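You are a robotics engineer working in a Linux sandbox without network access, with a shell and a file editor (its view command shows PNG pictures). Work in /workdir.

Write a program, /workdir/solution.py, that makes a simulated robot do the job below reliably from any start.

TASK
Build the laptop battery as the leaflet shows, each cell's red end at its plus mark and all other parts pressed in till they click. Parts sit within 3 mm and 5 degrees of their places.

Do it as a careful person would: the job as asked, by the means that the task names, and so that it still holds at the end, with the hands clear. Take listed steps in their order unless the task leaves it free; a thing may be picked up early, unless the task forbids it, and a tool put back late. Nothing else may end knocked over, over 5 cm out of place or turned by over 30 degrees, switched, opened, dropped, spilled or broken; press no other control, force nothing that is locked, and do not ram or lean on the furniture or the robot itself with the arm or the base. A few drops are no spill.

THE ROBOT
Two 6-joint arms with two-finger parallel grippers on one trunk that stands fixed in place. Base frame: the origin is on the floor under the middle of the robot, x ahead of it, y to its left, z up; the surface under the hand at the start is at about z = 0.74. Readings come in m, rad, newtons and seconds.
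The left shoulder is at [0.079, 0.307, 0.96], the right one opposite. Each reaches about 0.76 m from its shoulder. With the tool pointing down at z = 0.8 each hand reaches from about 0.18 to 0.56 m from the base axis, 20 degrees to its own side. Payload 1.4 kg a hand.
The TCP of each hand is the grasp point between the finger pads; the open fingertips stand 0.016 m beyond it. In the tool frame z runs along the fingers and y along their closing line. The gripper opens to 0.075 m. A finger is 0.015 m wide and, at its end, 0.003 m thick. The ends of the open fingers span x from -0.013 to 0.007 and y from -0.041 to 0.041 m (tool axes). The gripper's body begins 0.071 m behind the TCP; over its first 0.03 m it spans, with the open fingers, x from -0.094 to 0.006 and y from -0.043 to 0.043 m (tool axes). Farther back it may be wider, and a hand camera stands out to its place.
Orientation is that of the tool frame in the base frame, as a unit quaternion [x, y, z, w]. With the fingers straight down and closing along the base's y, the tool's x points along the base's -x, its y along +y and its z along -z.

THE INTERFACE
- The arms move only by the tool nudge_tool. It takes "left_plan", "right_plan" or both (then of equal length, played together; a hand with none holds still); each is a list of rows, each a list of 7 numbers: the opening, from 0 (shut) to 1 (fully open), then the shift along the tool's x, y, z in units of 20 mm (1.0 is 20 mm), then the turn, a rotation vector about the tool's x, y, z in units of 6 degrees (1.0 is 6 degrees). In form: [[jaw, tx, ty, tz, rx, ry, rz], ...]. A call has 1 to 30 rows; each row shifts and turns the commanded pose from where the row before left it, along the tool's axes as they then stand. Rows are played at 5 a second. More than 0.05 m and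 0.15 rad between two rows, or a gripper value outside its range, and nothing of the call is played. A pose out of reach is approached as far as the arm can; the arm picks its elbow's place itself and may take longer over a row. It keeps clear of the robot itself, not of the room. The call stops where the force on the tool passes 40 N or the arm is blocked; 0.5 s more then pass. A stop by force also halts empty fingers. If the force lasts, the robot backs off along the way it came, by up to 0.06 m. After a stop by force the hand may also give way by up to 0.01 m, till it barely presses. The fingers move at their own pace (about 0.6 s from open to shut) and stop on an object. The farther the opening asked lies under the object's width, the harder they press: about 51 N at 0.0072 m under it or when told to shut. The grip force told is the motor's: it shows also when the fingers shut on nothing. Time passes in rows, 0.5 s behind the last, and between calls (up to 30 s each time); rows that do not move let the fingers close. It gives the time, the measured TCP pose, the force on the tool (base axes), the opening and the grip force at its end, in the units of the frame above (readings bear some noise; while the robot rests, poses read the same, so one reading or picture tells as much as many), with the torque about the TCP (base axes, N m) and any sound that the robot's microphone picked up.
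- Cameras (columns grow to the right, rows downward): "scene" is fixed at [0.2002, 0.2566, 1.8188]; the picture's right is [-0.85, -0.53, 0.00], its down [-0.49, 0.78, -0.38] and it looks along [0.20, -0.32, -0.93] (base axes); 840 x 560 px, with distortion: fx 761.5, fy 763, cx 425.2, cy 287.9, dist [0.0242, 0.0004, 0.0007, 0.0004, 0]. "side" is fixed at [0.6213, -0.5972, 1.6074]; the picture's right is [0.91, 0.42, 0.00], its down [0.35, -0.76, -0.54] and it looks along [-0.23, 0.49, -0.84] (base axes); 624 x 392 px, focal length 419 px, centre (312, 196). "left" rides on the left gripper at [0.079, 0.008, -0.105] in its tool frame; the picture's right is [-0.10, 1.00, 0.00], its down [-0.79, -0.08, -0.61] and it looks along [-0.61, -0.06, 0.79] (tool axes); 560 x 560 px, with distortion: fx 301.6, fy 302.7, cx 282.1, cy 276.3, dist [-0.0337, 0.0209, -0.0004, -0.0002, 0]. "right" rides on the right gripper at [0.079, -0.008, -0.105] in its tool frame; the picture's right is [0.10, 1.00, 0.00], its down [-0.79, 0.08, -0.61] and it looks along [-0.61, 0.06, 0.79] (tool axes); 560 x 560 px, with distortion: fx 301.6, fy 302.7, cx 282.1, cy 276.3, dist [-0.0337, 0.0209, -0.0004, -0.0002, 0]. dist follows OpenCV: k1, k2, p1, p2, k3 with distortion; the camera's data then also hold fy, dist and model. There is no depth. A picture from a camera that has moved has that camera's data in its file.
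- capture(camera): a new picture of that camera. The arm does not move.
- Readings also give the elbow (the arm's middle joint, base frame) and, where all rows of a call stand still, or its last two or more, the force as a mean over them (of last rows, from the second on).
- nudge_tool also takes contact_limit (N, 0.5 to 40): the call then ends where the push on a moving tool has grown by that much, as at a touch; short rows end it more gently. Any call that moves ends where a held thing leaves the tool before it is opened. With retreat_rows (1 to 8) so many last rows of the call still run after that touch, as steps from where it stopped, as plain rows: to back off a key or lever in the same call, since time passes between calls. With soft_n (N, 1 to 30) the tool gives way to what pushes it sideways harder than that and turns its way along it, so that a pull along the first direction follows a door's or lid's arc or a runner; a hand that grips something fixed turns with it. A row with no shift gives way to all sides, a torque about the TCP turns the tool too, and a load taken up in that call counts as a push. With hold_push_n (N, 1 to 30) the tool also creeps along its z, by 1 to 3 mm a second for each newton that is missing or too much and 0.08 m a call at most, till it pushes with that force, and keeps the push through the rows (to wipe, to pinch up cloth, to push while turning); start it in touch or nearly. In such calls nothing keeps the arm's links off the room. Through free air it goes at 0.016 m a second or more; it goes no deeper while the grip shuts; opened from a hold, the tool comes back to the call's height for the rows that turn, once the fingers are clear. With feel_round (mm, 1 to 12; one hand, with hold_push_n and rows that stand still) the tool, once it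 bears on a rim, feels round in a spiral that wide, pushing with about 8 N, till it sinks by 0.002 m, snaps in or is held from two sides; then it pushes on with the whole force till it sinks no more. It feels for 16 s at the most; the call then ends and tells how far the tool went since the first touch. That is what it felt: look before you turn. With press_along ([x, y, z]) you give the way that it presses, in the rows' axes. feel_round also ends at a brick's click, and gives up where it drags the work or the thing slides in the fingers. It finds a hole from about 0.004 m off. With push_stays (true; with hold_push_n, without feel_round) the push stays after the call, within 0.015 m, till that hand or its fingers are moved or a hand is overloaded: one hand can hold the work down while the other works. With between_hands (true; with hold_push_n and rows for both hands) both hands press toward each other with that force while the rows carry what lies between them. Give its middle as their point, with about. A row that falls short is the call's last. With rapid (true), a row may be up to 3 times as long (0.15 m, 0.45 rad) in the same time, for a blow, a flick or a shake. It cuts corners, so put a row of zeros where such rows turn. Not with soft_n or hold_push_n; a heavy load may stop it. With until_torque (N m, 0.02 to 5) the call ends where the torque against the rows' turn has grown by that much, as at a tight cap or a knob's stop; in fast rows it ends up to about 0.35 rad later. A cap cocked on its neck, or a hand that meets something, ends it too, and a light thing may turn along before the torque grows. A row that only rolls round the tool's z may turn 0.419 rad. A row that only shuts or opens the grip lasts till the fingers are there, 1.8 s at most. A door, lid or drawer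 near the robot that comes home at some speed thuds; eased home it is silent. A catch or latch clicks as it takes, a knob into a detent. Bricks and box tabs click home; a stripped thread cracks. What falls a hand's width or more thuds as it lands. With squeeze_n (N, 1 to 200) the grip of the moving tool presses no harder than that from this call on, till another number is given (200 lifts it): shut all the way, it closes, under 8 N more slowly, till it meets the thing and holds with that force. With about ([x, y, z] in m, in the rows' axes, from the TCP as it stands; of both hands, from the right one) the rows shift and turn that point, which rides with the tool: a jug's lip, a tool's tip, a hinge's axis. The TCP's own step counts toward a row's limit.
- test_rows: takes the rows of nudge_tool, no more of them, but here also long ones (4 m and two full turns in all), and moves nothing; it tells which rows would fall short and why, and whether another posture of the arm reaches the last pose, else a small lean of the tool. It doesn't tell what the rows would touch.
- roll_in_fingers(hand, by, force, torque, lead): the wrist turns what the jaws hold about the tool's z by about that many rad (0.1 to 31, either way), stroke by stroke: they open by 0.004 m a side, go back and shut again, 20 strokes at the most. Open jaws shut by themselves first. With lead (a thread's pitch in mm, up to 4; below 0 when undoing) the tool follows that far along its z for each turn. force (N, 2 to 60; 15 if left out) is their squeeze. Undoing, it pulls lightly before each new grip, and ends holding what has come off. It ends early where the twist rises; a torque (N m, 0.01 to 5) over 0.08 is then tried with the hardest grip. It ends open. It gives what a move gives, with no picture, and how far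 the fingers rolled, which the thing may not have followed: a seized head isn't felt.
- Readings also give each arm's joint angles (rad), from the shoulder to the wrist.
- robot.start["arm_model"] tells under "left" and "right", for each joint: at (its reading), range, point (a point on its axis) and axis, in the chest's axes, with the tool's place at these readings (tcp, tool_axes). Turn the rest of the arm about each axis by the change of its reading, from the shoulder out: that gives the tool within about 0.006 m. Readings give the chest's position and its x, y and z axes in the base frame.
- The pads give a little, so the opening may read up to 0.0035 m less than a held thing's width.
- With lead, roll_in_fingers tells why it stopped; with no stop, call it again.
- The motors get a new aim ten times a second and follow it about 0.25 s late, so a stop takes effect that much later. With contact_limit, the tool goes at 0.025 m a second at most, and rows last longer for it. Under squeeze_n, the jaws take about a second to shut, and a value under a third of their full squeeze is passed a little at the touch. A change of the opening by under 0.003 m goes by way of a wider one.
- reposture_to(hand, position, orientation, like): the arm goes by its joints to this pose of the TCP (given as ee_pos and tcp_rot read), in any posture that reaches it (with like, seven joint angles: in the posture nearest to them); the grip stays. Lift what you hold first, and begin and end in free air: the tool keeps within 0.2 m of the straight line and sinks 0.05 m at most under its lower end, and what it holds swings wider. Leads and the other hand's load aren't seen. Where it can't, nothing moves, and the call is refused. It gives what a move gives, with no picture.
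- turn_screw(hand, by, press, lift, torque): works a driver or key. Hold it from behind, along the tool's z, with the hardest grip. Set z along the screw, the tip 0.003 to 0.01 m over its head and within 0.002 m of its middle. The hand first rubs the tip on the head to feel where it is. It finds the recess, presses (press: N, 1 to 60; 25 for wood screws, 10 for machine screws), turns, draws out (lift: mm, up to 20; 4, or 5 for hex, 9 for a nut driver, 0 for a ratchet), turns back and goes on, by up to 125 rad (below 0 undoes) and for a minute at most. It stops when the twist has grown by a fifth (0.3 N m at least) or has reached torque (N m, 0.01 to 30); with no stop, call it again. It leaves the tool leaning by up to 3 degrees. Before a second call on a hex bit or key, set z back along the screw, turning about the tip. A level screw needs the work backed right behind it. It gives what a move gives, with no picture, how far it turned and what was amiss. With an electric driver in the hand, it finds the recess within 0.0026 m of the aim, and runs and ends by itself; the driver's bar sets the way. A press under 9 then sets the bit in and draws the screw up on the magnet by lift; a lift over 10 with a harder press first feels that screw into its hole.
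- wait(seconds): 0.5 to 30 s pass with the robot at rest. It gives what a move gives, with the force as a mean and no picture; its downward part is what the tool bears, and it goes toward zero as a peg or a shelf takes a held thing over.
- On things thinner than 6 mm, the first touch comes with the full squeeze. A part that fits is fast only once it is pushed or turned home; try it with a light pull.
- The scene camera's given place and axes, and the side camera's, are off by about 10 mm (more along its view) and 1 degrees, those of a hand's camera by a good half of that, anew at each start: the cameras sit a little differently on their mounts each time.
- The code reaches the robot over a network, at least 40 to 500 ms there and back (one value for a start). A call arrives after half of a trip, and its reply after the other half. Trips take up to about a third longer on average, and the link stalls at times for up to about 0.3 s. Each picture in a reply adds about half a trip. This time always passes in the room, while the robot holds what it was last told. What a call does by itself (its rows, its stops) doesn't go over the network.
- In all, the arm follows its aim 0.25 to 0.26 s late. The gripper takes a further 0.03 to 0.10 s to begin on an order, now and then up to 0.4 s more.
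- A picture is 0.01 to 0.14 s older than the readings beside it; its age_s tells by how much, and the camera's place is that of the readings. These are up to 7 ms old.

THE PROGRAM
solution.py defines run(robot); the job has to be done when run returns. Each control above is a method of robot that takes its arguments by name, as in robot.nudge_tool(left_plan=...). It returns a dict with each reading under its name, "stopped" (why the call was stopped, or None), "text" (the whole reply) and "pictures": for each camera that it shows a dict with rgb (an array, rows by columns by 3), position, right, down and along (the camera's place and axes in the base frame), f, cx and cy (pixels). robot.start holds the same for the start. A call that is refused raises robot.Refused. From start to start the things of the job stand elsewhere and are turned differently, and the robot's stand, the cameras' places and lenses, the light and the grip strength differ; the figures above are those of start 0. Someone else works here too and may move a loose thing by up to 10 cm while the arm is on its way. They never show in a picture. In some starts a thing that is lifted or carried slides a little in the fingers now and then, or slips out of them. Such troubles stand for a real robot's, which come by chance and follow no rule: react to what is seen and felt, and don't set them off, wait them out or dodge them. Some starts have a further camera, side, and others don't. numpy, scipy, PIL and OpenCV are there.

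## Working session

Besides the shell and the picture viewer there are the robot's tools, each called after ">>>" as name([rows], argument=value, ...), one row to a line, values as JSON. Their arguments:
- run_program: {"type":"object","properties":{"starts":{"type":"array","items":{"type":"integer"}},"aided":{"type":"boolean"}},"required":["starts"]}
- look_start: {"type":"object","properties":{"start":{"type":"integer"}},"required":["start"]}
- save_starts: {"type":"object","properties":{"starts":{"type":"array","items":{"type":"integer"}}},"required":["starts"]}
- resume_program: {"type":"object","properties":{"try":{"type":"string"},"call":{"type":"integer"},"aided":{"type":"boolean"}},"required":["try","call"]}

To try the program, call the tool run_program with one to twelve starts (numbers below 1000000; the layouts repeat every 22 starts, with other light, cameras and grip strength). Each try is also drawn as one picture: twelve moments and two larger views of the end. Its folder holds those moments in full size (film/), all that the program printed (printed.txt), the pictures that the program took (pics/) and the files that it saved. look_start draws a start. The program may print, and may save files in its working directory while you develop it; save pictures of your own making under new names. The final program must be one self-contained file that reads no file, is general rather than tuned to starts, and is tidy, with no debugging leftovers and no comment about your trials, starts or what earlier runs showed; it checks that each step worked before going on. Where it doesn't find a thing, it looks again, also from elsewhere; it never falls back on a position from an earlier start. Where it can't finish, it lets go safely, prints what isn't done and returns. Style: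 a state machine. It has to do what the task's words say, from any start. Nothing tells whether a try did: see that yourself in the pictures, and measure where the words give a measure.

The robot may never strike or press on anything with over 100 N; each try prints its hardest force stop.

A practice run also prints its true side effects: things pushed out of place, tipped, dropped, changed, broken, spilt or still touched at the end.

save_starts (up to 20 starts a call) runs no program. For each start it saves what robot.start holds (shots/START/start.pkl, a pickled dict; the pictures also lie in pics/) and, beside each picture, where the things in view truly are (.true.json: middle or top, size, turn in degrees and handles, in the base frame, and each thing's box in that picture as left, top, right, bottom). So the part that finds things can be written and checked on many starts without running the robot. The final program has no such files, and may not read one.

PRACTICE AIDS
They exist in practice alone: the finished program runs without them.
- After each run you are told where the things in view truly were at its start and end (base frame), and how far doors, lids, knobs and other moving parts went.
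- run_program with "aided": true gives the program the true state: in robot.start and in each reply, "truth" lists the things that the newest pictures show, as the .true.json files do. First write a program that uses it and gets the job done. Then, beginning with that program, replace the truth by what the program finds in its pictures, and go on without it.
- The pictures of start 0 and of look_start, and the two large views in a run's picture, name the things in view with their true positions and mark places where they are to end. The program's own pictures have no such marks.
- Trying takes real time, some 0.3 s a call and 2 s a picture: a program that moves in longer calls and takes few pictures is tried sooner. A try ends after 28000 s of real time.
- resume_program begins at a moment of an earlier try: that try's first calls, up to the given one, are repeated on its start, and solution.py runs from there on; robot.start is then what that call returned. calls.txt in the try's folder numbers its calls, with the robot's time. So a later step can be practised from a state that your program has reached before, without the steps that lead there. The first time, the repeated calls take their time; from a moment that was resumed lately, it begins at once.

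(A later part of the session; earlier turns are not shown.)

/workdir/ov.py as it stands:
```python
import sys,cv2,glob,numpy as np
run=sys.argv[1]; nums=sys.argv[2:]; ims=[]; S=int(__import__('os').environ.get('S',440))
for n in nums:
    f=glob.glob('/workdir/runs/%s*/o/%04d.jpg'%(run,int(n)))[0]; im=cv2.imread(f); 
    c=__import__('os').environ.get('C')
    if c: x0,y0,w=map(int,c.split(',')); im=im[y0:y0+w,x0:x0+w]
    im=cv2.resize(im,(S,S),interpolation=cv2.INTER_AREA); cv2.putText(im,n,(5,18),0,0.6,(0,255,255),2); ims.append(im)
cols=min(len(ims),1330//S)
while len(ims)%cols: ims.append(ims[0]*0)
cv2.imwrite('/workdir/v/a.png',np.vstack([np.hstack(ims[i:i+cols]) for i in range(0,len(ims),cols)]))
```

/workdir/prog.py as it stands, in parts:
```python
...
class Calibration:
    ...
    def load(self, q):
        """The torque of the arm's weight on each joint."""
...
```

View /workdir/v/a.png

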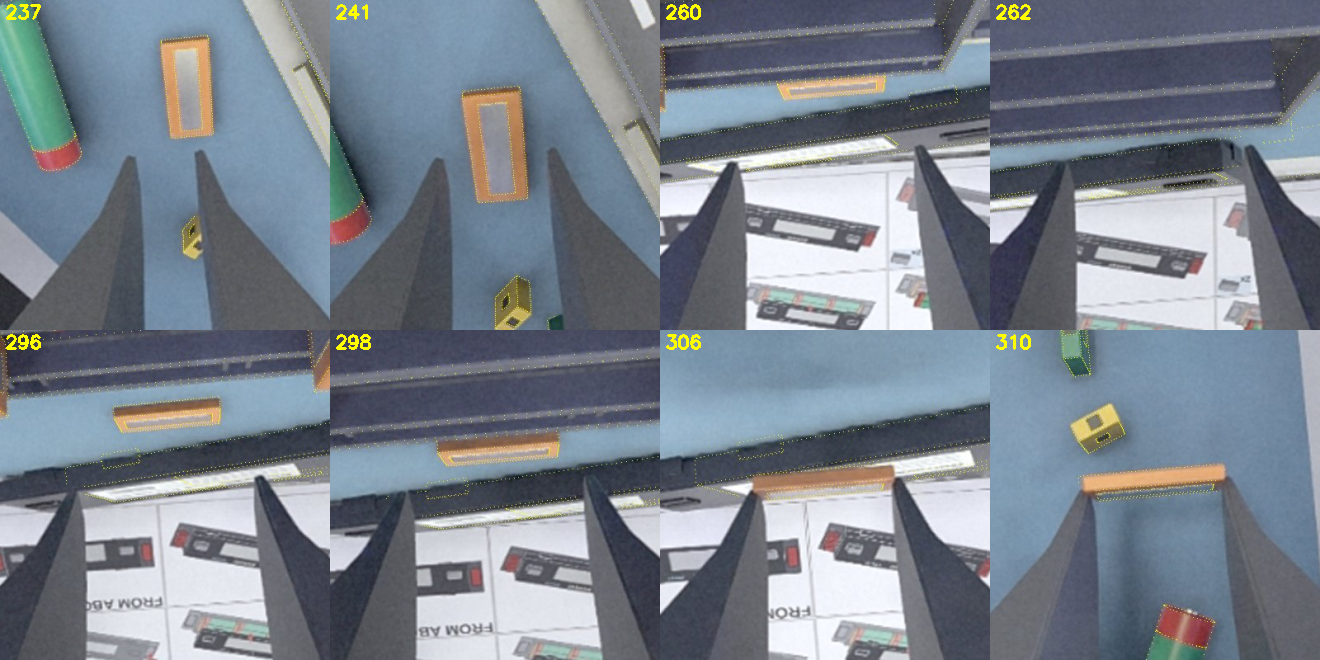

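```bash
cd /workdir; export OMP_NUM_THREADS=1; python - <<'E'
import json,glob
for f in glob.glob('shots/6/pics/*scene*.true.json')[:1]:
    d=json.load(open(f)); d=d if isinstance(d,list) else d.get('things',d)
    for t in d:
        if 'plate' in t['name']: print(t)
E
grep -n "pic19[0-9]" runs/034_start6/log.txt | cut -c1-150; sed -n '/^class Grips/,/^def seating/p' src/k_plan.py; C=300,180,260 S=440 python ov.py 034 194 196 205
```

```text
{'name': 'orange contact plate', 'centre': [0.287, -0.212, 0.749], 'size': [0.005, 0.04, 0.018], 'yaw': 173.0, 'tilt': 0, 'foot_top_z': [0.74, 0.758], 'box': [242, 265, 269, 272]}
{'name': 'orange contact plate', 'centre': [0.335, -0.179, 0.749], 'size': [0.005, 0.04, 0.018], 'yaw': -73.0, 'tilt': 0, 'foot_top_z': [0.74, 0.758], 'box': [270, 282, 282, 309]}
{'name': 'orange contact plate', 'centre': [0.624, -0.155, 0.749], 'size': [0.005, 0.04, 0.018], 'yaw': 152.0, 'tilt': 0, 'foot_top_z': [0.74, 0.758], 'box': [273, 481, 302, 496]}
{'name': 'orange contact plate', 'centre': [0.464, -0.238, 0.749], 'size': [0.005, 0.04, 0.018], 'yaw': -114.0, 'tilt': 0, 'foot_top_z': [0.74, 0.758], 'box': [226, 366, 243, 394]}
4:  look 0 0.825 [0.464 -0.010 0.164] pic194
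8:  look 0 0 [0.464 -0.010 0.164] pic196
class Grips:
    """The ways to grip a part: the tool's pose in the part's frame before (pick) and after (hold) the fingers shut.

    Some let a toppled part be stood up; by the others it can only be moved as it lies."""

    def __init__(self, kind, P):
        rows, upright, height = [], P[2, 2] > 0.9, abs(P[2, :3]) @ kind.size
        level = np.argsort(abs(P[2, :3]))[:2]
        for axis, run in zip(level, kind.size[level[::-1]]):
            if kind.size[axis] < 0.07:
                skews = np.array([0, -5, 5, -10, 10, -18, 18, -25, 25][:9 if run > kind.size[axis] else 3])
                alongs = np.array([0, -0.5, 0.5, -1, 1]) * (run / 2 - 0.012) if run > 0.035 else [0] if upright else [-run / 6, run / 6]
                rows.append(np.stack(choices([axis], [run], (0, 180), np.arange(-54, 55, 6), alongs, skews, (0, -5, 5), (12, 6)), 1))
        axis, run, flip, pitch, along, skew, lean, slack = np.vstack(rows).T
        axis = axis.astype(int)
        self.width = kind.size[axis]
        self.opening = np.minimum(self.width / np.cos(skew * DEGREE) + 0.025 * abs(np.tan(skew * DEGREE)) + slack * MM, FULL_OPENING)
        heading = np.degrees(np.arctan2(P[1, axis], P[0, axis])) - 90 + flip
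        self.fit_to_seat = upright & (axis == 1) & (abs(pitch) <= 30) & (abs(skew) <= 10) & (abs(along) < 0.06)
        lift = np.where(self.fit_to_seat, kind.lift, min(kind.lift, height / 4))

        def tool(skew, lean):
            R = pointing(heading + skew, pitch, lean)
            lowest = placed(pose(R), finger_points(self.opening)[:, :16])[..., 2].min(1)
            place = P[:3, 3] - R @ [1 * MM, 0, 13 * MM] + along[:, None] * pointing(heading)[..., 0]
            place[:, 2] = P[2, 3] - height / 2 + lift - lowest
            return inv(P) @ pose(R, place)

        self.pick, self.hold = tool(skew, lean), tool(0 * skew, 0 * lean)
        self.cost = (0.25 * abs(pitch) + 0.02 * np.maximum(abs(pitch) - 30, 0) ** 2 + abs(skew) * (0.3 + 6 * run) + 0.8 * abs(lean)
                     + 40 * abs(along) / run + 1.2 * np.maximum(12 - (self.opening - self.width) / MM, 0) + 5 * (axis != 1))
        standing = shifted(self.hold, UP * (TABLE_Z + kind.size[2] / 2))
        tips = placed(standing, finger_points(self.width)[:, :16])[..., 2].min(1) - TABLE_Z
        erecting = np.where(axis == kind.long, table_cost(standing) + 5000 * np.maximum(MM - tips, 0), np.inf)
        self.stands = upright | (erecting < DETOUR)
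        self.cost += 0 if upright else np.where(self.stands, erecting, 2 * DETOUR)


def seating_costs(arm, seat, tray, holds, around=None):
```

View /workdir/v/a.png

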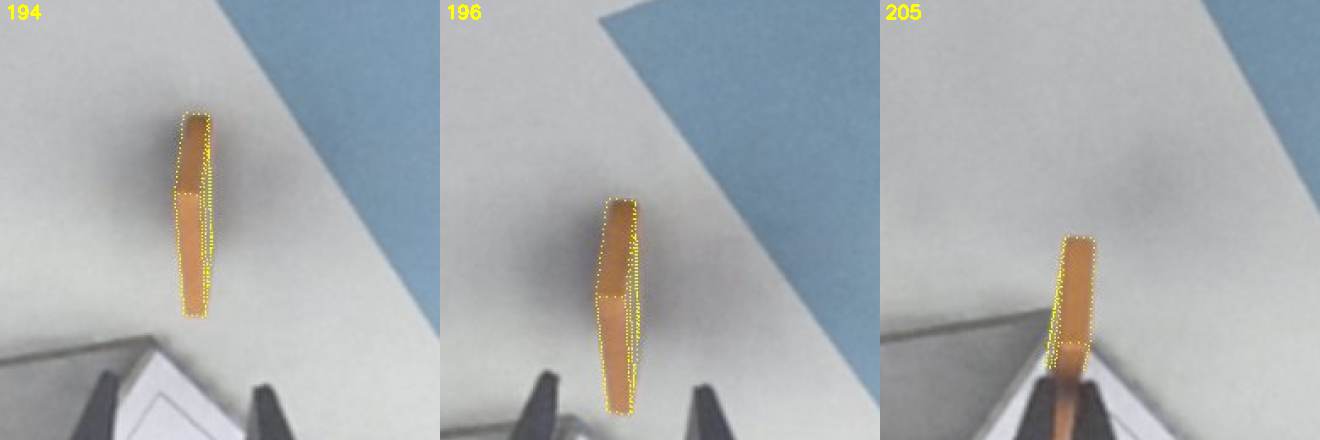

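```bash
cd /workdir; ls; wc -l src/*.py; cat opts.txt; cat wrap.py
```

```text
__pycache__
a.txt
b.txt
build.py
cal0.pkl
cams0.pkl
cols.pkl
dev.py
ed.py
ev.py
exp1.py
exp2.py
geo.py
lg.py
opts.txt
ov.py
parts0.pkl
parts1.pkl
peek.py
pics
pics.py
plot.py
poses0.pkl
prog.py
runs
sh.py
shots
solution.py
src
start0
t1.py
t10.py
t11.py
t12.py
t13.py
t14.py
t16.py
t17.py
t18.py
t19.py
t2.py
t20.py
t21.py
t22.py
t3.py
t4.py
t5.py
t6.py
t7.py
t8.py
t9.py
tr.py
traypar.pkl
trays.pkl
v
wrap.py
x1.py
   191 src/a_base.py
    60 src/b_cam.py
   204 src/c_track.py
    82 src/d_grip.py
   103 src/e_parts.py
   232 src/f_see.py
    76 src/f_table.py
   150 src/g_cal.py
   238 src/h_arm.py
   190 src/k_plan.py
   625 src/m_job.py
  2151 total
dict(truth=1,time=1500,n=8,resume=('033_start6',190),drop=['cont','conn','char','heat'])
exec(open('/workdir/dev.py').read())
import os,traceback
STOP=eval(open('/workdir/opts.txt').read())
class Stop(Exception): pass
class P(pickle.Pickler):
    def persistent_id(s,o):
        if isinstance(o,Rec): return 'robot'
        if isinstance(o,Kind): return ('k',ALLK.index(o))
        if isinstance(o,Seat): return ('s',LEAFLET.index(o))
class U(pickle.Unpickler):
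    def persistent_load(s,i): return s.robot if i=='robot' else ALLK[i[1]] if i[0]=='k' else LEAFLET[i[1]]
def loadjob(path,robot=None):
    import gzip
    u=U(gzip.open(path,'rb')); u.robot=robot; job=u.load()
    if not hasattr(job,'ear'):
        job.ear=Ear(); job.ear.snaps=sum(x.kind is not CELL for x in job.fitted); job.pops=0; job.table.clutter=job.table.mat&False
        for a in job.arms: a.ear=job.ear; a.kin.straight=a.kin.low[2]-0.12; a.kin.low[2]+=0.07
        for p in job.loose:
            if p.kind is TAB: p.pose=p.pose@pose(rot_z(np.pi/2))
    for p in job.loose: p.doubtful=getattr(p,'doubtful',False)
    if job.pick and not hasattr(job.pick,'rest'): job.pick.rest=np.eye(3)
    if STOP.get('table'):
        job.table,loose=pickle.load(open(STOP['table'],'rb')); job.loose=[Part(ALLK[k],T) for k,T in loose if ALLK[k] in [x.kind for x in job.seats]]
    return job
def run(robot):
    import gzip
    robot=Rec(robot); log=open('log.txt','w'); t0=time.time(); S=type('S',(),{})(); S.view=None; S.heard=0; os.makedirs('o',exist_ok=True); os.makedirs('j',exist_ok=True)
    state='survey'
    if STOP.get('resume'):
        run_,n=STOP['resume']; f=glob.glob('/workdir/runs/%s*/j/%04d_*.pkl'%(run_,n))[-1]; job=loadjob(f,robot); state=f.split('/')[-1][5:-4]; robot.n=n
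    else: job=Job(robot)
    def fmt(w):
        if isinstance(w,np.ndarray): return '['+' '.join('%.*f'%(1 if abs(w).max()>1.2 else 3,x) for x in w.ravel())+']'
        return '%.3g'%w if isinstance(w,(float,np.floating)) else str(w)
    def say(*words,view=None,shown=None,goal=None,job=None,pick=0,views=None,trouble=None,J=job):
        if isinstance(trouble,ValueError): traceback.print_exc(file=log); print('VALUEERROR')
        words=list(words); A=J.arm
        if view is not None:
            S.view=view
            if J.table is None: return
            words.append('pic%d'%robot.n)
            if STOP.get('truth') and J.seats:
                k=J.seats[0].kind; c=A.pose[:2,3]
                words+=[(t['centre'],t['yaw'],t['tilt']) for t in robot.last.get('truth',[]) if k.name.split()[-1] in t['name'] and np.linalg.norm(np.array(t['centre'][:2])-c)<0.05]
        if shown is not None:
            im=overlay(S.view,shown+J.bodies(J.pick and J.pick.part),2); cv2.imwrite('o/%04d.jpg'%robot.n,im[100:900,160:960,::-1],[1,85])
        if goal is not None and J.hold is not None: words+=[mmdeg(inv(goal)@J.held_pose()),'F',A.force]
        if job is not None:
            words+=['call',robot.n,'real%.0f cpu%.0f'%(time.time()-t0,time.process_time()),len(J.fitted),J.seats[0].kind.name if J.seats else '']
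            if words[1] in ('choose','carry','set_down','search','check','press','insert','grip'):
                with gzip.open('j/%04d_%s.pkl'%(robot.n,words[1]),'wb',1) as f: P(f).dump(J)
            if len(J.fitted)>=STOP.get('n',99) or time.time()-t0>STOP.get('time',1e9): raise Stop
        if pick:
            T=pick.part.pose@pick.grip; z=T[:3,2]; words+=[pick.arm.hand,pick.cost,'direct' if pick.direct else 'STAGED',pick.part.pose[:3,3],'yaw %.0f'%np.degrees(yaw_of(pick.part.pose)),'tilt %.0f'%np.degrees(np.arccos(min(1,-z[2]))),'toolyaw %.0f'%(np.degrees(np.arctan2(T[1,1],T[0,1]))-90),'open %.1f w %.1f'%(pick.opening*1e3,pick.width*1e3),'along %.0f'%(apply(pick.grip,[.001,0,.013])[0]*1e3)]
        if views is not None:
            vs=[]
            for v in views:
                import copy; v=copy.copy(v); v.tone=v.tone.astype(np.float16); vs.append(v)
            if STOP.get('views'): pickle.dump(dict(views=vs,jig=J.jig.pose),open('survey.pkl','wb'))
        if robot.sounds: words+=['HEARD']+robot.sounds; robot.sounds=[]
        print(*map(fmt,words),file=log,flush=True)
    prog.say=say
    todo=list(STOP.get('drop',[])); real=Job.carry
    def carry(self):
        name=self.seats[0].kind.name[:4]
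        if name not in todo: return real(self)
        todo.remove(name); A=self.arm
        if STOP.get('over'): self.travel(shifted(self.tray.pose@self.seats[0].pose@self.hold,UP*0.03))
        else: A.line(shifted(A.pose,-0.015*UP)@pose(rot([0.6,0,0])))
        A.set_opening(0.045); self.rise(0.03); A.set_opening(0); raise Jolt('SABOTAGE')
    Job.carry=carry
    try: job.run(getattr(job,state))
    except Stop: print('dev stop')
    except Exception: traceback.print_exc(file=log); print(traceback.format_exc()[-300:])
    print('fitted',len(job.fitted),'calls',robot.n,'real %.0f'%(time.time()-t0))
```

```bash
cd /workdir; cat src/m_job.py
```

```text
# ---------------------------------------------------------------- the job

class GiveUp(Exception):
    """The job cannot be finished."""


HERE = np.eye(4)
SIDES = {"left": 1, "right": -1}
DRILL = (((-0.04, 0.06, 0.15), 0, 0), ((-0.01, 0.08, 0.08), -90, 0), ((0.0, 0.0, 0.06), -40, 10),
         ((0.0, 0.05, 0.06), 0, 20), ((0.0, 0.10, 0.07), 45, 0), ((0.0, 0.03, 0.06), -90, 20))
SWEEP = ([(x, 0.1) for x in (-0.15, 0.0, 0.13, 0.25)] + [(x, 0.3) for x in (0.25, 0.13, 0.0, -0.15)]
         + [(x, 0.46) for x in (-0.13, 0.0, 0.13)])
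FINE = np.r_[0.5 * MM, 0.5 * MM, 1.2 * MM, 0.7 * DEGREE, 0.7 * DEGREE, 0.3 * DEGREE]
COARSE = FINE * [2.5, 2.5, 1, 2, 2, 4]
SURE, SLIDE = 0.25, 1.6 * MM


def proud(kind, offset):
    """How far the highest end of a part stands over its seat, from its pose relative to the seat."""
    return offset[2, 3] + abs(offset[2, :2]) @ kind.size[:2] / 2


def misfit(kind, offset):
    """How far the ends of a part lie beside or over their places, from its pose relative to the seat."""
    ends = np.outer((-0.5, 0.5), kind.size * [1, 0, 0])
    return np.linalg.norm(np.maximum(apply(offset, ends) - ends, [-1, -1, 0]), axis=1).max()


class Workplace:
    """The arms, what is known of the things before them, and the skills that the states are made of."""

    def __init__(self, robot):
        self.robot, self.estimate, self.ear = robot, Estimate(), Ear()
        self.arms = [Arm(robot, hand, self.estimate, self.ear) for hand in ("left", "right")]
        self.estimate.share([arm.calibration.span for arm in self.arms], doubt(40, 40, 8, 0.3, 0.3, 5))
        self.jig, self.tray, self.mark = (Mark(self.estimate) for _ in range(3))
        self.table, self.loose, self.fitted = None, [], []
        self.pick, self.hold, self.mistaken, self.demand = None, None, [], 1.0

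    # ------------------------------------------------------------ what stands where

    def built(self, frame=HERE):
        return [(TRAY, frame)] + [(seat.kind.shape, frame @ seat.pose) for seat in self.fitted]

    def bodies(self, but=None):
        loose = [(part.kind.shape, part.pose) for part in self.loose if part is not but]
        return self.built(self.tray.pose) + [(JIG, self.jig.pose)] + loose

    def around(self, but=None):
        return Surroundings(self.table, self.bodies(but))

    def held_pose(self):
        return self.arm.pose @ inv(self.hold)

    def holding(self):
        width = self.pick.width
        return max(0.4 * width, width - 4.5 * MM) < self.arm.opening < width + 2 * MM

    # ------------------------------------------------------------ moving about

    def use(self, arm):
        """Work with this arm from now on, the other one parked."""
        if arm is not self.arm:
            self.park()
            self.arm = arm

    def park(self):
        side = SIDES[self.arm.hand]
        self.travel(pose(pointing(side * 35), (0.24, side * 0.43, TABLE_Z + 0.23)))

    def travel(self, goal):
        """Go to a pose by the lowest way that clears all things."""
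        arm, start = self.arm, self.arm.pose
        points = finger_points(max(arm.opening, arm.jaw * FULL_OPENING))
        if self.hold is not None:
            points = np.vstack([points, apply(inv(self.hold), self.pick.part.kind.shape.corners)])
        ways = []
        for height in (0.055, 0.08, 0.11, 0.15) if self.table else (0.15,):
            ends = [arm.within_reach(shifted(T, UP * max(TABLE_Z + height - apply(T, points)[:, 2].min(), 0))) for T in (start, goal)]
            first, last = arm.kin.solve(arm.calibration.as_read(np.array(ends)))
            way = np.array([arm.calibration.true_pose(first + s * (last - first), 0 * first) for s in np.linspace(0, 1, 25)])
            cost = 100 * height + 1000 * max(-arm.room(np.array(ends)).min(), 0)
            if self.table:
                lowest = placed(way, points)[..., 2].min() - TABLE_Z
                cost += self.around().cost(way, points, 0.015).max() + 2000 * max(0.045 - lowest, 0)
            ways.append((cost, ends))
        up, over = min(ways, key=lambda way: way[0])[1]
        if gap(start, up)[0] > 4 * MM:
            arm.line(up, 0.02)
        if gap(over, goal)[0] > 4 * MM:
            arm.swing(over)
            arm.line(goal, 0.02)
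        else:
            arm.swing(goal)

    def rise(self, height):
        self.arm.line(self.arm.within_reach(shifted(self.arm.pose, UP * height)))

    def vantage(self, arm, point, height, turn=0.0, ahead=1.0):
        """A pose from which the camera sees a point of the table from that height, as steeply as it can."""
        roll, pitch = choices(np.arange(-90, 91, 15.0), np.arange(-20, 41, 5.0))
        R = pointing(np.angle(complex(*(point - arm.kin.base)[:2]), deg=True) + roll, pitch)
        sight = R @ arm.mount[:3, :3] @ [0.0, -0.35, 1.0]
        poses = pose(R, point + sight * height / sight[:, 2:] - R @ arm.mount[:3, 3])
        cost = abs(pitch + 10) + 0.2 * abs(roll - turn) + 1e3 * (arm.room(poses) < 0.1) + 1e3 * (poses[:, 0, 3] > ahead)
        if self.table:
            cost += 40 * self.around().cost(poses, finger_points(FULL_OPENING), 0.02)
        return poses[cost.argmin()] if cost.min() < 1e3 else None

    # ------------------------------------------------------------ looking

    def look(self, others=()):
        """A picture by the working hand, which also brings the tray's place and the calibration up to date."""
        view, others = self.arm.look(), list(others)
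        if self.hold is not None:
            others.append((self.pick.part.kind.shape, self.held_pose()))
        a = self.estimate.observe(self.arm, view, self.tray, self.built(), [(JIG, self.jig.pose)] + others, 0, 0.45)
        b = self.estimate.observe(self.arm, view, self.jig, [(JIG, HERE)], self.built(self.tray.pose) + others, 0, 0.45)
        say("  look", a, b, untwist(inv(self.jig.pose) @ self.tray.pose)[[0, 1, 5]] * [1e3, 1e3, 57.3], view=view)
        return view

    def lock_on(self, guess, first):
        """Find the tray with the working hand's camera, from several places if need be."""
        arm = self.arm
        views = [View(self.robot.start["pictures"][arm.hand])]
        for turn, x, y, height in ((0, 0, 0, 0.3), (-25, 0, 0.05, 0.36), (25, 0.1, 0, 0.4), (0, -0.1, 0.1, 0.4), (0, 0, -0.1, 0.4)):
            T = self.vantage(arm, guess + (x, SIDES[arm.hand] * y, 0), height, turn)
            if T is None:
                continue
            self.travel(T)
            view = arm.look()
            views.append(view)
            arm.mount, share = fit_mount(views, arm.told_mount, arm.opening)
            view.T, view.hidden = arm.pose @ arm.mount, gripper_mask(view, arm.mount, arm.opening)
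            if share < 0.5 or len(views) < 3:
                continue
            T, share = find_tray(view, 3.0)
            say("  tray", arm.hand, share, T[:3, 3], yaw_of(T))
            if share > 0.55 and (first or gap(T, self.jig.pose)[0] < 0.1 and gap(T, self.jig.pose)[1] < 0.5):
                if first:
                    self.jig.put(pose(rot_z(yaw_of(T)), (*T[:2, 3], TABLE_Z + TRAY_FLOOR)), 0, 0)
                    self.tray.put(self.jig.pose, 0.5 * MM, 0.2 * DEGREE)
                self.estimate.take(arm, self.jig, inv(arm.pose) @ T, np.linalg.inv(doubt(2, 2, 2, 0.7, 0.7, 0.7)))
                return
        raise GiveUp("the tray is not in sight")

    def calibrate(self):
        """Look at the tray from many postures, so as to learn the arm's faults and the camera's colours."""
        arm, side, balances = self.arm, SIDES[self.arm.hand], []
        for (x, y, z), yaw, pitch in DRILL:
            T = arm.within_reach(pose(pointing(side * yaw, pitch), np.r_[self.jig.pose[:2, 3], TABLE_Z] + (x, side * y, z)))
            if arm.room(T) > 0.04:
                arm.swing(T)
                balances.append(colour_balance(self.look(), self.jig.pose))
        arm.balance = np.nanmedian(balances, 0)

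    def spot_parts(self, kind, views, count, rests):
        """Add up to so many parts of a kind, resting in one of these ways, that the views show and that are not yet known."""
        table, found = self.table, []
        barred = table.beyond | (table.jig if kind.directed else table.bulky) | (table.heights > 0.03)

        def allowed(places):
            return ~table.at(barred, places) & ~covered(self.loose + self.mistaken, places, 5 * MM)

        for rest in rests:
            found += [(sure * (0.55 if kind.pale and table.at(table.grown(table.racks, 0.004), T[:3, 3]) else 1), T)
                      for sure, T in find_parts(kind, views, count, allowed, rest)]
        found.sort(key=lambda fit: -fit[0])
        say("  found", kind.name, *[np.r_[sure, T[:2, 3], T[2, 2]] for sure, T in found[:count + 2]])
        parts = [Part(kind, table.resting(kind, T), doubtful=sure < 2 * SURE * self.demand)
                 for sure, T in found[:count] if sure > SURE * self.demand]
        self.loose += parts
        return parts

    def locate(self, reach=0.0):
        """Measure where the part to be picked lies; false if it is not there. With a reach, it is sought and judged anew."""
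        arm, part = self.arm, self.pick.part
        kind, view = part.kind, self.look([(part.kind.shape, part.pose)])
        others, T = self.bodies(part), self.mark.pose
        sure, seen = fit_part(view, kind, T, others)
        if reach and sure < 0.7:
            for rest in kind.rests if sure < 0.5 else kind.rests[1:]:
                U = self.table.resting(kind, self.mark.pose @ pose(rest)) if rest is not kind.rests[0] else self.mark.pose
                fit = fit_part(view, kind, match_part(view, kind, U, reach, np.arange(-24, 25, 8)), others)
                if U[2, 2] > -0.5 and fit[0] > sure + 0.15 * (rest is not kind.rests[0]):
                    (sure, seen), T = fit, U
        say("  locate", sure, untwist(inv(self.mark.pose) @ seen) * ([1e3] * 3 + [57.3] * 3), shown=[(kind.shape, seen)])
        if reach and sure < (1.6 if kind is PAD else 1) * SURE * self.demand:
            return False
        if sure > SURE / 2 and (gap(seen, self.mark.pose)[0] > 4 * MM or gap(seen, self.mark.pose)[1] > 5 * DEGREE):
            turn = rotvec(seen[:3, :3] @ T[:3, :3].T)[2]
            self.mark.put(pose(rot_z(turn) @ T[:3, :3], view.on_plane(view.project(seen[:3, 3]), T[2, 3])), 4 * MM, 5 * DEGREE)
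        in_tool = inv(arm.pose) @ self.mark.pose
        ray = unit(in_tool[:3, 3] - arm.mount[:3, 3])
        noise = carry(in_tool) @ doubt(0.1, 0.1, 0.1, 0.5, 0.5, 0.5) @ carry(in_tool).T
        noise[:3, :3] += np.outer(ray, ray) * (8 * MM) ** 2
        share = self.estimate.observe(arm, view, self.mark, [(kind.shape, HERE)], others, noise, 0.4)
        say("  share", share)
        part.pose = self.mark.pose
        return sure > SURE / 2 or share > 0.6

    def watch_hold(self):
        """Look at the held part and note where it sits in the fingers; gives how far it has slid along their pads.

        The depth and tilt of a small part do not show from here, so they stay as they were when it was gripped."""
        view, kind, P = self.look(), self.pick.part.kind, self.held_pose()
        view.T = self.arm.pose @ self.arm.mount
        across = self.arm.pose[:3, 1]
        up = P[:3, abs(P[2, :3]).argmax()] if kind is not CELL else np.cross(P[:3, 0], across)
        frame = pose(np.c_[unit(np.cross(across, up)), across, unit(np.cross(np.cross(across, up), across))], P[:3, 3])
        rest = (0.4, 2, 1, 1.5, 0.4) if kind is LID else (0.3, 0.02, 0.1, 0.05, 0.3)
        fits = [fit_motion(view, [(kind.shape, P)], self.bodies(), frame, doubt(size, *rest), reaches)
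                for size, reaches in ((0.7, [2, 2]), (3, [10, 4, 2]))]
        M, share, _ = fits[int(fits[1][2][0, 0] > 1.6 * fits[0][2][0, 0])]
        say("  hold", share, untwist(inv(frame) @ M @ frame) * ([1e3] * 3 + [57.3] * 3), [round(f[2][0, 0] * 1e-6) for f in fits], shown=[(kind.shape, M @ P)])
        if share < 0.12:
            return np.inf
        self.hold = inv(M @ P) @ self.arm.pose
        return 0.0 if kind is LID else abs((inv(frame) @ M @ frame)[0, 3])

    def inspect(self, seat):
        """How sure a new picture makes it that the seat's part is there, and its pose relative to the seat."""
        view = self.look([(seat.kind.shape, self.tray.pose @ seat.pose)])
        T = self.tray.pose @ seat.pose
        sure, seen = fit_part(view, seat.kind, T, self.bodies())
        say("  inspect", sure, untwist(inv(T) @ seen) * ([1e3] * 3 + [57.3] * 3), shown=[(seat.kind.shape, seen)])
        return sure, inv(T) @ seen

    # ------------------------------------------------------------ touching

    def lower(self, goal, height):
        """Bring the held part down to that height over the goal, if nothing stops it; gives the height reached."""
        self.arm.line(shifted(goal @ self.hold, UP * height), 0.003, push=(0, 0, 0))
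        say("  lowered", goal=goal)
        return self.held_pose()[2, 3] - goal[2, 3]

    def sinks(self, goal):
        """Whether the held part, going down from where it is, passes the rim and gets to where it is let go."""
        kind = self.pick.part.kind
        for height in sorted({max(kind.rim - 5.5 * MM, kind.drop), kind.drop}, reverse=True):
            nearer = shifted(goal, (self.held_pose() - goal)[:3, 3] * [0.5, 0.5, 0])
            caught = self.lower(nearer, height) > min(height + 2.7 * MM, kind.rim - 1.5 * MM)
            if caught or self.unclicked() < 0:
                return self.unclicked() < 0
        return True

    def rub(self, goal, ways):
        """Slide the held part along the rim under a light weight, in each of some ways; true when it sinks in."""
        arm, landed, force = self.arm, self.held_pose()[2, 3], 0.7
        for way in ways:
            for _ in range(5):
                offset = (self.held_pose() - goal)[:3, 3] @ way
                if offset > 1.7 * MM:
                    break
                aim = shifted(goal, way * (offset + MM) + UP * (landed - MM - goal[2, 3])) @ self.hold
                arm.play(arm.joints([blend(arm.pose, aim, s) for s in (0.5, 1)]), [way * force * s - 2.5 * UP for s in (0.7, 1)])
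                say("  rub", way * force, goal=goal)
                if self.unclicked() < 0 or self.held_pose()[2, 3] < landed - 1.8 * MM:
                    return self.unclicked() < 0 or self.sinks(goal)
                force += 0.4
            force = max(0.7, force - 0.8)
        return False

    def let_go(self, slack, height):
        """Open the fingers and draw them off."""
        self.arm.relax()
        self.hold = None
        self.arm.set_opening(self.pick.width + slack)
        say("  opened")
        self.rise(height)

    def stand_over(self, seat, alongs, height, opening, turns=(0, 180)):
        """Bring the handier arm over a seat; gives the pose at which the fingertips are that high over its middle."""
        along, turn, pitch = choices(alongs, turns, np.arange(-36, 37, 6))
< truncated lines 278-310 >
...ply(T, tip)) * 1e3)
            if self.ear.fast > fast:
                break
        arm.play(arm.joints([T]) * 2, [-UP * force / 2, 0 * UP])
        self.tray.loosen(0.7 * MM, 0.3 * DEGREE)
        self.rise(0.02)
        say("  tapped")
        return self.ear.fast > fast

    def square(self, seat):
        """Pinch the lid and the tray under it together: their sides come flush, and the lid drops over the parts."""
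        T = self.stand_over(seat, (0, -0.025, 0.025, -0.05, 0.05), 3.5 * MM - seat.pose[2, 3], 0.072)
        self.arm.line(T, 0.006)
        self.arm.settle(T, COARSE, tries=2)
        self.arm.set_opening(0, 6)
        say("  pinched", self.arm.opening)
        self.arm.set_opening(0.072)
        self.tray.loosen(1.5 * MM, 0.6 * DEGREE)
        self.rise(0.04)

    def unclicked(self):
        """How many of the fitted parts have popped loose, going by the sounds."""
        return sum(seat.kind is not CELL for seat in self.fitted) - self.ear.fast

    def press_again(self, last, spare=0):
        """Press on the fitted parts, those nearest to a seat first, till as many have clicked as should, and some to spare."""
        kinds = [seat.kind for seat in self.fitted]
        open_to_view = self.fitted[kinds.index(LID) if LID in kinds else 0:]
        near = sorted((seat for seat in open_to_view if seat.kind is not CELL), key=last.distance)
        for seats, forces in ((near[:4], (6, 11)), (near, (9, 16))):
            for seat in seats:
                if self.unclicked() + spare > 0:
                    say("  again", seat.kind.name, seat.pose[1, 3] * 1e3)
                    self.tap(seat, 0, forces)


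class Job(Workplace):
    """The state machine. Each state is a method that returns the next state, or None at the end."""

    def __init__(self, robot):
        super().__init__(robot)
        self.seats, self.way, self.lost_at, self.failures = list(LEAFLET), None, None, []
        self.tries = self.attempts = self.jolts = self.pops = 0

    def run(self, state):
        while state:
            say("STATE", state.__name__, job=self)
            try:
                state = state()
            except GiveUp as reason:
                print(f"Giving up: {reason}.")
                state = self.abandon
            except (Jolt, self.robot.Refused, ValueError) as trouble:
                say("  JOLT", repr(trouble), trouble=trouble)
                state = self.recover

    def survey(self):
        """Find the tray, calibrate each arm on it and look over the table."""
        T, share = find_tray(View(self.robot.start["pictures"]["scene"]), 0.7)
        guess, views = np.r_[T[:2, 3] if share > 0.55 else (0.42, 0.0), TABLE_Z], []
        for first, arm in zip((True, False), self.arms[::-1]):
            self.use(arm)
            self.lock_on(guess, first)
            self.calibrate()
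            guess = np.r_[self.jig.pose[:2, 3], TABLE_Z]
            for x, y in SWEEP:
                T = self.vantage(arm, guess + (x, SIDES[arm.hand] * y, 0), 0.28 if y < 0.4 else 0.32, ahead=guess[0] + 0.14)
                if T is not None:
                    self.travel(T)
                    views.append(self.look())
        say("  views", views=views)
        self.table = Table(views, self.jig.pose)
        kinds = [seat.kind for seat in self.seats]
        self.table.racks &= ~covered(self.spot_parts(LID, views, 1, LID.rests), self.table.grid, 5 * MM)
        for kind in dict.fromkeys(kind for kind in kinds if kind is not LID):
            self.spot_parts(kind, views, kinds.count(kind), kind.rests[:1])
        self.table.carve(views, [(part.kind.shape, part.pose) for part in self.loose])
        return self.choose

    def choose(self):
        """Pick the part, the arm and the grip for the next seat."""
        if self.unclicked() > 0 and not any(part.askew for part in self.loose):
            return self.mend
        if not self.seats:
            return self.finish
        seat, self.tries, self.pick = self.seats[0], self.tries + 1, None
        if self.tries > 20:
            raise GiveUp(f"the {seat.kind.name} would not go in")
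        bound = 300.0
        for part in self.loose:
            for arm in sorted(self.arms, key=lambda arm: arm is not self.arm) if part.kind is seat.kind else ():
                change = 3 * (arm is not self.arm)
                pick = Pick(arm, part, seat, self.tray.pose, self.around(part), self.failures, bound - change)
                if pick.cost < bound - change:
                    self.pick, bound = pick, pick.cost + change
        say("  pick", pick=self.pick)
        return self.approach if self.pick else self.search

    def search(self):
        """Look for a part of the kind that is needed: first where one was lost, then all over the table."""
        kind, middle = self.seats[0].kind, np.r_[self.jig.pose[:2, 3], TABLE_Z]
        near = middle if self.lost_at is None else np.r_[self.lost_at[:2], TABLE_Z]
        points = [middle + (x, side * y, 0) for x, y in SWEEP for side in (1, -1) if y < 0.4]
        points = [near, near] + sorted(points, key=lambda point: np.linalg.norm(point - near))
        views = []
        for number, point in enumerate(points):
            arms = sorted(self.arms, key=lambda arm: np.linalg.norm((point - arm.kin.base)[:2]) + 0.1 * (arm is not self.arm))
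            T = self.vantage(arms[0], point, 0.27, 40 * (-1) ** (number + self.tries))
            if T is not None:
                self.use(arms[0])
                self.arm.jaw = 1.0
                self.travel(T)
                views = views[-3:] + [self.look()]
                if number and self.spot_parts(kind, views, 1, kind.rests):
                    break
        else:
            self.mistaken, self.demand, self.tries = [], 0.75 * self.demand, self.tries + 4
        self.lost_at = None
        return self.choose

    def lose(self, place):
        """Strike the part that was to be picked off the list, and seek it round that place."""
        self.loose, self.hold, self.lost_at = [part for part in self.loose if part is not self.pick.part], None, place
        return self.search

    def approach(self):
        """Bring the open hand over the part and make sure that it is still there."""
        pick, before = self.pick, self.pick.part.pose
        self.use(pick.arm)
        self.arm.jaw = pick.opening / FULL_OPENING
        self.mark.put(before, 5 * MM, 5 * DEGREE)
        self.travel(backed(before @ pick.grip, 0.05))
        if not self.locate(0.015):
            self.mistaken += [pick.part] if pick.part.kind.pale else []
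            return self.lose(before[:3, 3])
        moved, turned = gap(before, pick.part.pose)
        return self.choose if moved > 0.01 or turned > 12 * DEGREE else self.grip

    def grip(self):
        """Lower the fingers round the part, shut them and lift it."""
        arm, pick, part = self.arm, self.pick, self.pick.part
        clear = (part.kind.size[2] - part.kind.lift + 7 * MM) / -(part.pose @ pick.grip)[2, 2]
        arm.line(backed(part.pose @ pick.grip, clear))
        if not self.locate():
            arm.line(backed(arm.pose, 0.04))
            return self.lose(part.pose[:3, 3])
        arm.settle(backed(part.pose @ pick.grip, clear), COARSE, tries=2)
        arm.line(part.pose @ pick.grip, 0.004)
        arm.settle(part.pose @ pick.grip, COARSE, tries=2)
        if gap(arm.pose, part.pose @ pick.grip)[0] > 7 * MM:
            raise Jolt("the fingers do not get round the part")
        arm.set_opening(0, 5)
        arm.set_opening(0)
        seen = inv(arm.pose) @ part.pose
        say("  gripped", arm.opening, untwist(inv(part.pose @ pick.grip) @ arm.pose) * ([1e3] * 3 + [57.3] * 3))
        if not self.holding():
            arm.set_opening(pick.opening)
            arm.line(backed(arm.pose, 0.04))
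            self.failures.append(part.pose @ pick.grip)
            return self.lose(part.pose[:3, 3])
        across = seen[:3, abs(seen[1, :3]).argmax()]
        seen = pose(rot(np.cross(across * np.sign(across[1]), (0, 1, 0)))) @ shifted(seen, (0, 0, -0.012))
        self.hold = inv(shifted(seen, (0, -seen[1, 3], 0.012)))
        self.loose.remove(part)
        self.rise(0.03)
        slid = self.watch_hold()
        return self.carry if pick.direct and not part.askew and slid < SLIDE else self.set_down

    def carry(self):
        """Take the part over its seat."""
        seat = self.seats[0]
        costs = seating_costs(self.arm, seat, self.tray.pose, self.hold[None], self.around())[0]
        if costs.min() > 3 * DETOUR:
            return self.set_down
        self.way, self.attempts, self.pops = seat.ways[costs.argmin()], 0, self.ear.pops
        self.travel(shifted(self.tray.pose @ self.way @ self.hold, UP * (seat.kind.rim + 0.02)))
        return self.insert if self.watch_hold() < SLIDE else self.set_down

    def insert(self):
        """Aim the part at its seat and let it in; where it catches on the rim, feel for the opening."""
        arm, kind = self.arm, self.seats[0].kind
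        self.attempts += 1
        arm.line(shifted(self.tray.pose @ self.way @ self.hold, UP * (kind.rim + 7 * MM)), 0.006)
        if self.watch_hold() > SLIDE or self.attempts > 4:
            return self.set_down
        goal = self.tray.pose @ self.way
        arm.line(shifted(goal @ self.hold, UP * (kind.rim + 3 * MM)), 0.004)
        arm.settle(shifted(goal @ self.hold, UP * (kind.rim + 2 * MM)), FINE, inv(self.hold)[:3, 3], 3)
        say("  settled", goal=goal)
        self.tray.loosen(1.5 * MM, 0.6 * DEGREE)
        if kind.drop > kind.rim or self.sinks(goal):
            return self.release
        miss = (inv(goal) @ self.held_pose())[:2, 3]
        along, across = (-np.sign(miss[k] + 1e-9) * goal[:3, k] * [1, 1, 0] for k in (0, 1))
        ways = [across, along, -across, -along] if abs(miss[1]) > 0.4 * abs(miss[0]) else [along, across, -along, -across]
        return self.release if self.rub(goal, ways[:2 * self.attempts]) else self.insert

    def release(self):
        """Let the part go in its seat."""
        kind = self.seats[0].kind
        self.let_go(kind.slack, max(kind.size[2] - kind.lift + 0.014, 0.02))
        return self.check

    def set_down(self):
        """Stand the part on a free spot of the mat, to be gripped anew."""
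        arm, part = self.arm, self.pick.part
        spot = free_spot(self.pick, self.hold, self.seats[0], self.arms, self.tray.pose, self.around())
        if spot is None:
            raise GiveUp(f"there is no room to put the {part.kind.name} down")
        self.travel(shifted(spot @ self.hold, UP * 0.03))
        self.watch_hold()
        arm.line(shifted(spot @ self.hold, UP * 0.008))
        self.lower(spot, -4 * MM)
        left = self.held_pose()
        self.let_go(0.01, 0.03)
        self.loose.append(Part(part.kind, pose(spot[:3, :3], (*left[:2, 3], spot[2, 3]))))
        return self.choose

    def check(self):
        """See that the part stands in its seat."""
        seat = self.seats[0]
        sure, offset = self.inspect(seat)
        if seat.kind is LID:
            for _ in range(2):
                self.square(seat)
                sure, offset = self.inspect(seat)
                if proud(seat.kind, offset) < 4 * MM:
                    break
            if proud(seat.kind, offset) > 4 * MM or self.unclicked() > 0:
                return self.take_back
            return self.tick_off if self.unclicked() < 0 else self.press
        near = sure > SURE / 2 and np.linalg.norm(offset[:2, 3]) < 6 * MM
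        if seat.kind is not CELL:
            return self.tick_off if self.unclicked() < 0 else self.press if near else self.take_back
        if sure < SURE or misfit(CELL, offset) > 3 * MM:
            self.tap(seat, 0, (4, 8))
            sure, offset = self.inspect(seat)
        return self.tick_off if sure > SURE / 2 and misfit(CELL, offset) < 4.5 * MM else self.take_back

    def press(self):
        """Press the part in till it clicks."""
        seat = self.seats[0]
        end = min(max(seat.kind.size[0] / 2 - 0.012, 0), 0.06)
        for along, forces in ((0, (6, 11, 16)), (-end, (8, 16)), (end, (8, 16)), (0, (12, 24))):
            if self.tap(seat, along, forces) or self.unclicked() < 0:
                return self.tick_off
            self.inspect(seat)
        if self.ear.pops > self.pops and seat.kind is not LID:
            self.press_again(seat, 1)
        return self.tick_off if self.unclicked() < 0 else self.take_back

    def mend(self):
        """Press in again what has popped loose."""
        self.press_again(self.fitted[-1])
        if self.unclicked() > 0:
            print("A part was heard to pop loose, but none clicked when pressed again.")
            self.ear.snaps += self.unclicked()
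        return self.choose

    def take_back(self):
        """Count a part that is not home as loose again."""
        seat = self.seats[0]
        self.loose.append(Part(seat.kind, shifted(self.tray.pose @ self.way, UP * 3 * MM), askew=True))
        return self.choose

    def tick_off(self):
        self.fitted.append(self.seats.pop(0))
        self.tries, self.failures, self.mistaken, self.demand = 0, [], [], 1.0
        return self.choose

    def recover(self):
        """Go on after a move that was stopped."""
        self.jolts += 1
        if self.jolts > 40 or self.table is None:
            raise GiveUp("the arm keeps being stopped")
        if self.hold is not None and not self.holding():
            return self.lose(self.arm.pose[:3, 3])
        if self.pick and self.pick.part in self.loose:
            self.failures += [self.pick.part.pose @ self.pick.grip] * 2
        if self.hold is None and self.arm.jaw == 0 and self.arm.opening > 2 * MM:
            self.arm.set_opening(self.arm.opening + 0.01)
        self.rise(0.03)
        return self.choose if self.hold is None else self.set_down

    def abandon(self):
        """Put down what is held, take the hand away and tell what is left to do."""
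        print("Not done:", ", ".join(seat.kind.name for seat in self.seats))
        for step in (self.set_down, self.put_on_tray, self.park):
            try:
                if self.hold is not None or step == self.park:
                    step()
            except (GiveUp, Jolt, self.robot.Refused, ValueError) as trouble:
                print(f"While letting go: {trouble}.")
        return None

    def put_on_tray(self):
        """With no room elsewhere, lay the held part on the tray over its seat."""
        goal = self.tray.pose @ self.seats[0].pose
        goal = pose(self.held_pose()[:3, :3], goal[:3, 3])
        self.travel(shifted(goal @ self.hold, UP * 0.04))
        self.lower(goal, self.seats[0].kind.rim)
        self.let_go(0.01, 0.04)

    def finish(self):
        self.park()
        print("The battery is built.")
        return None


def say(*words, **more):
    pass


def run(robot):
    job = Job(robot)
    job.run(job.survey)
```

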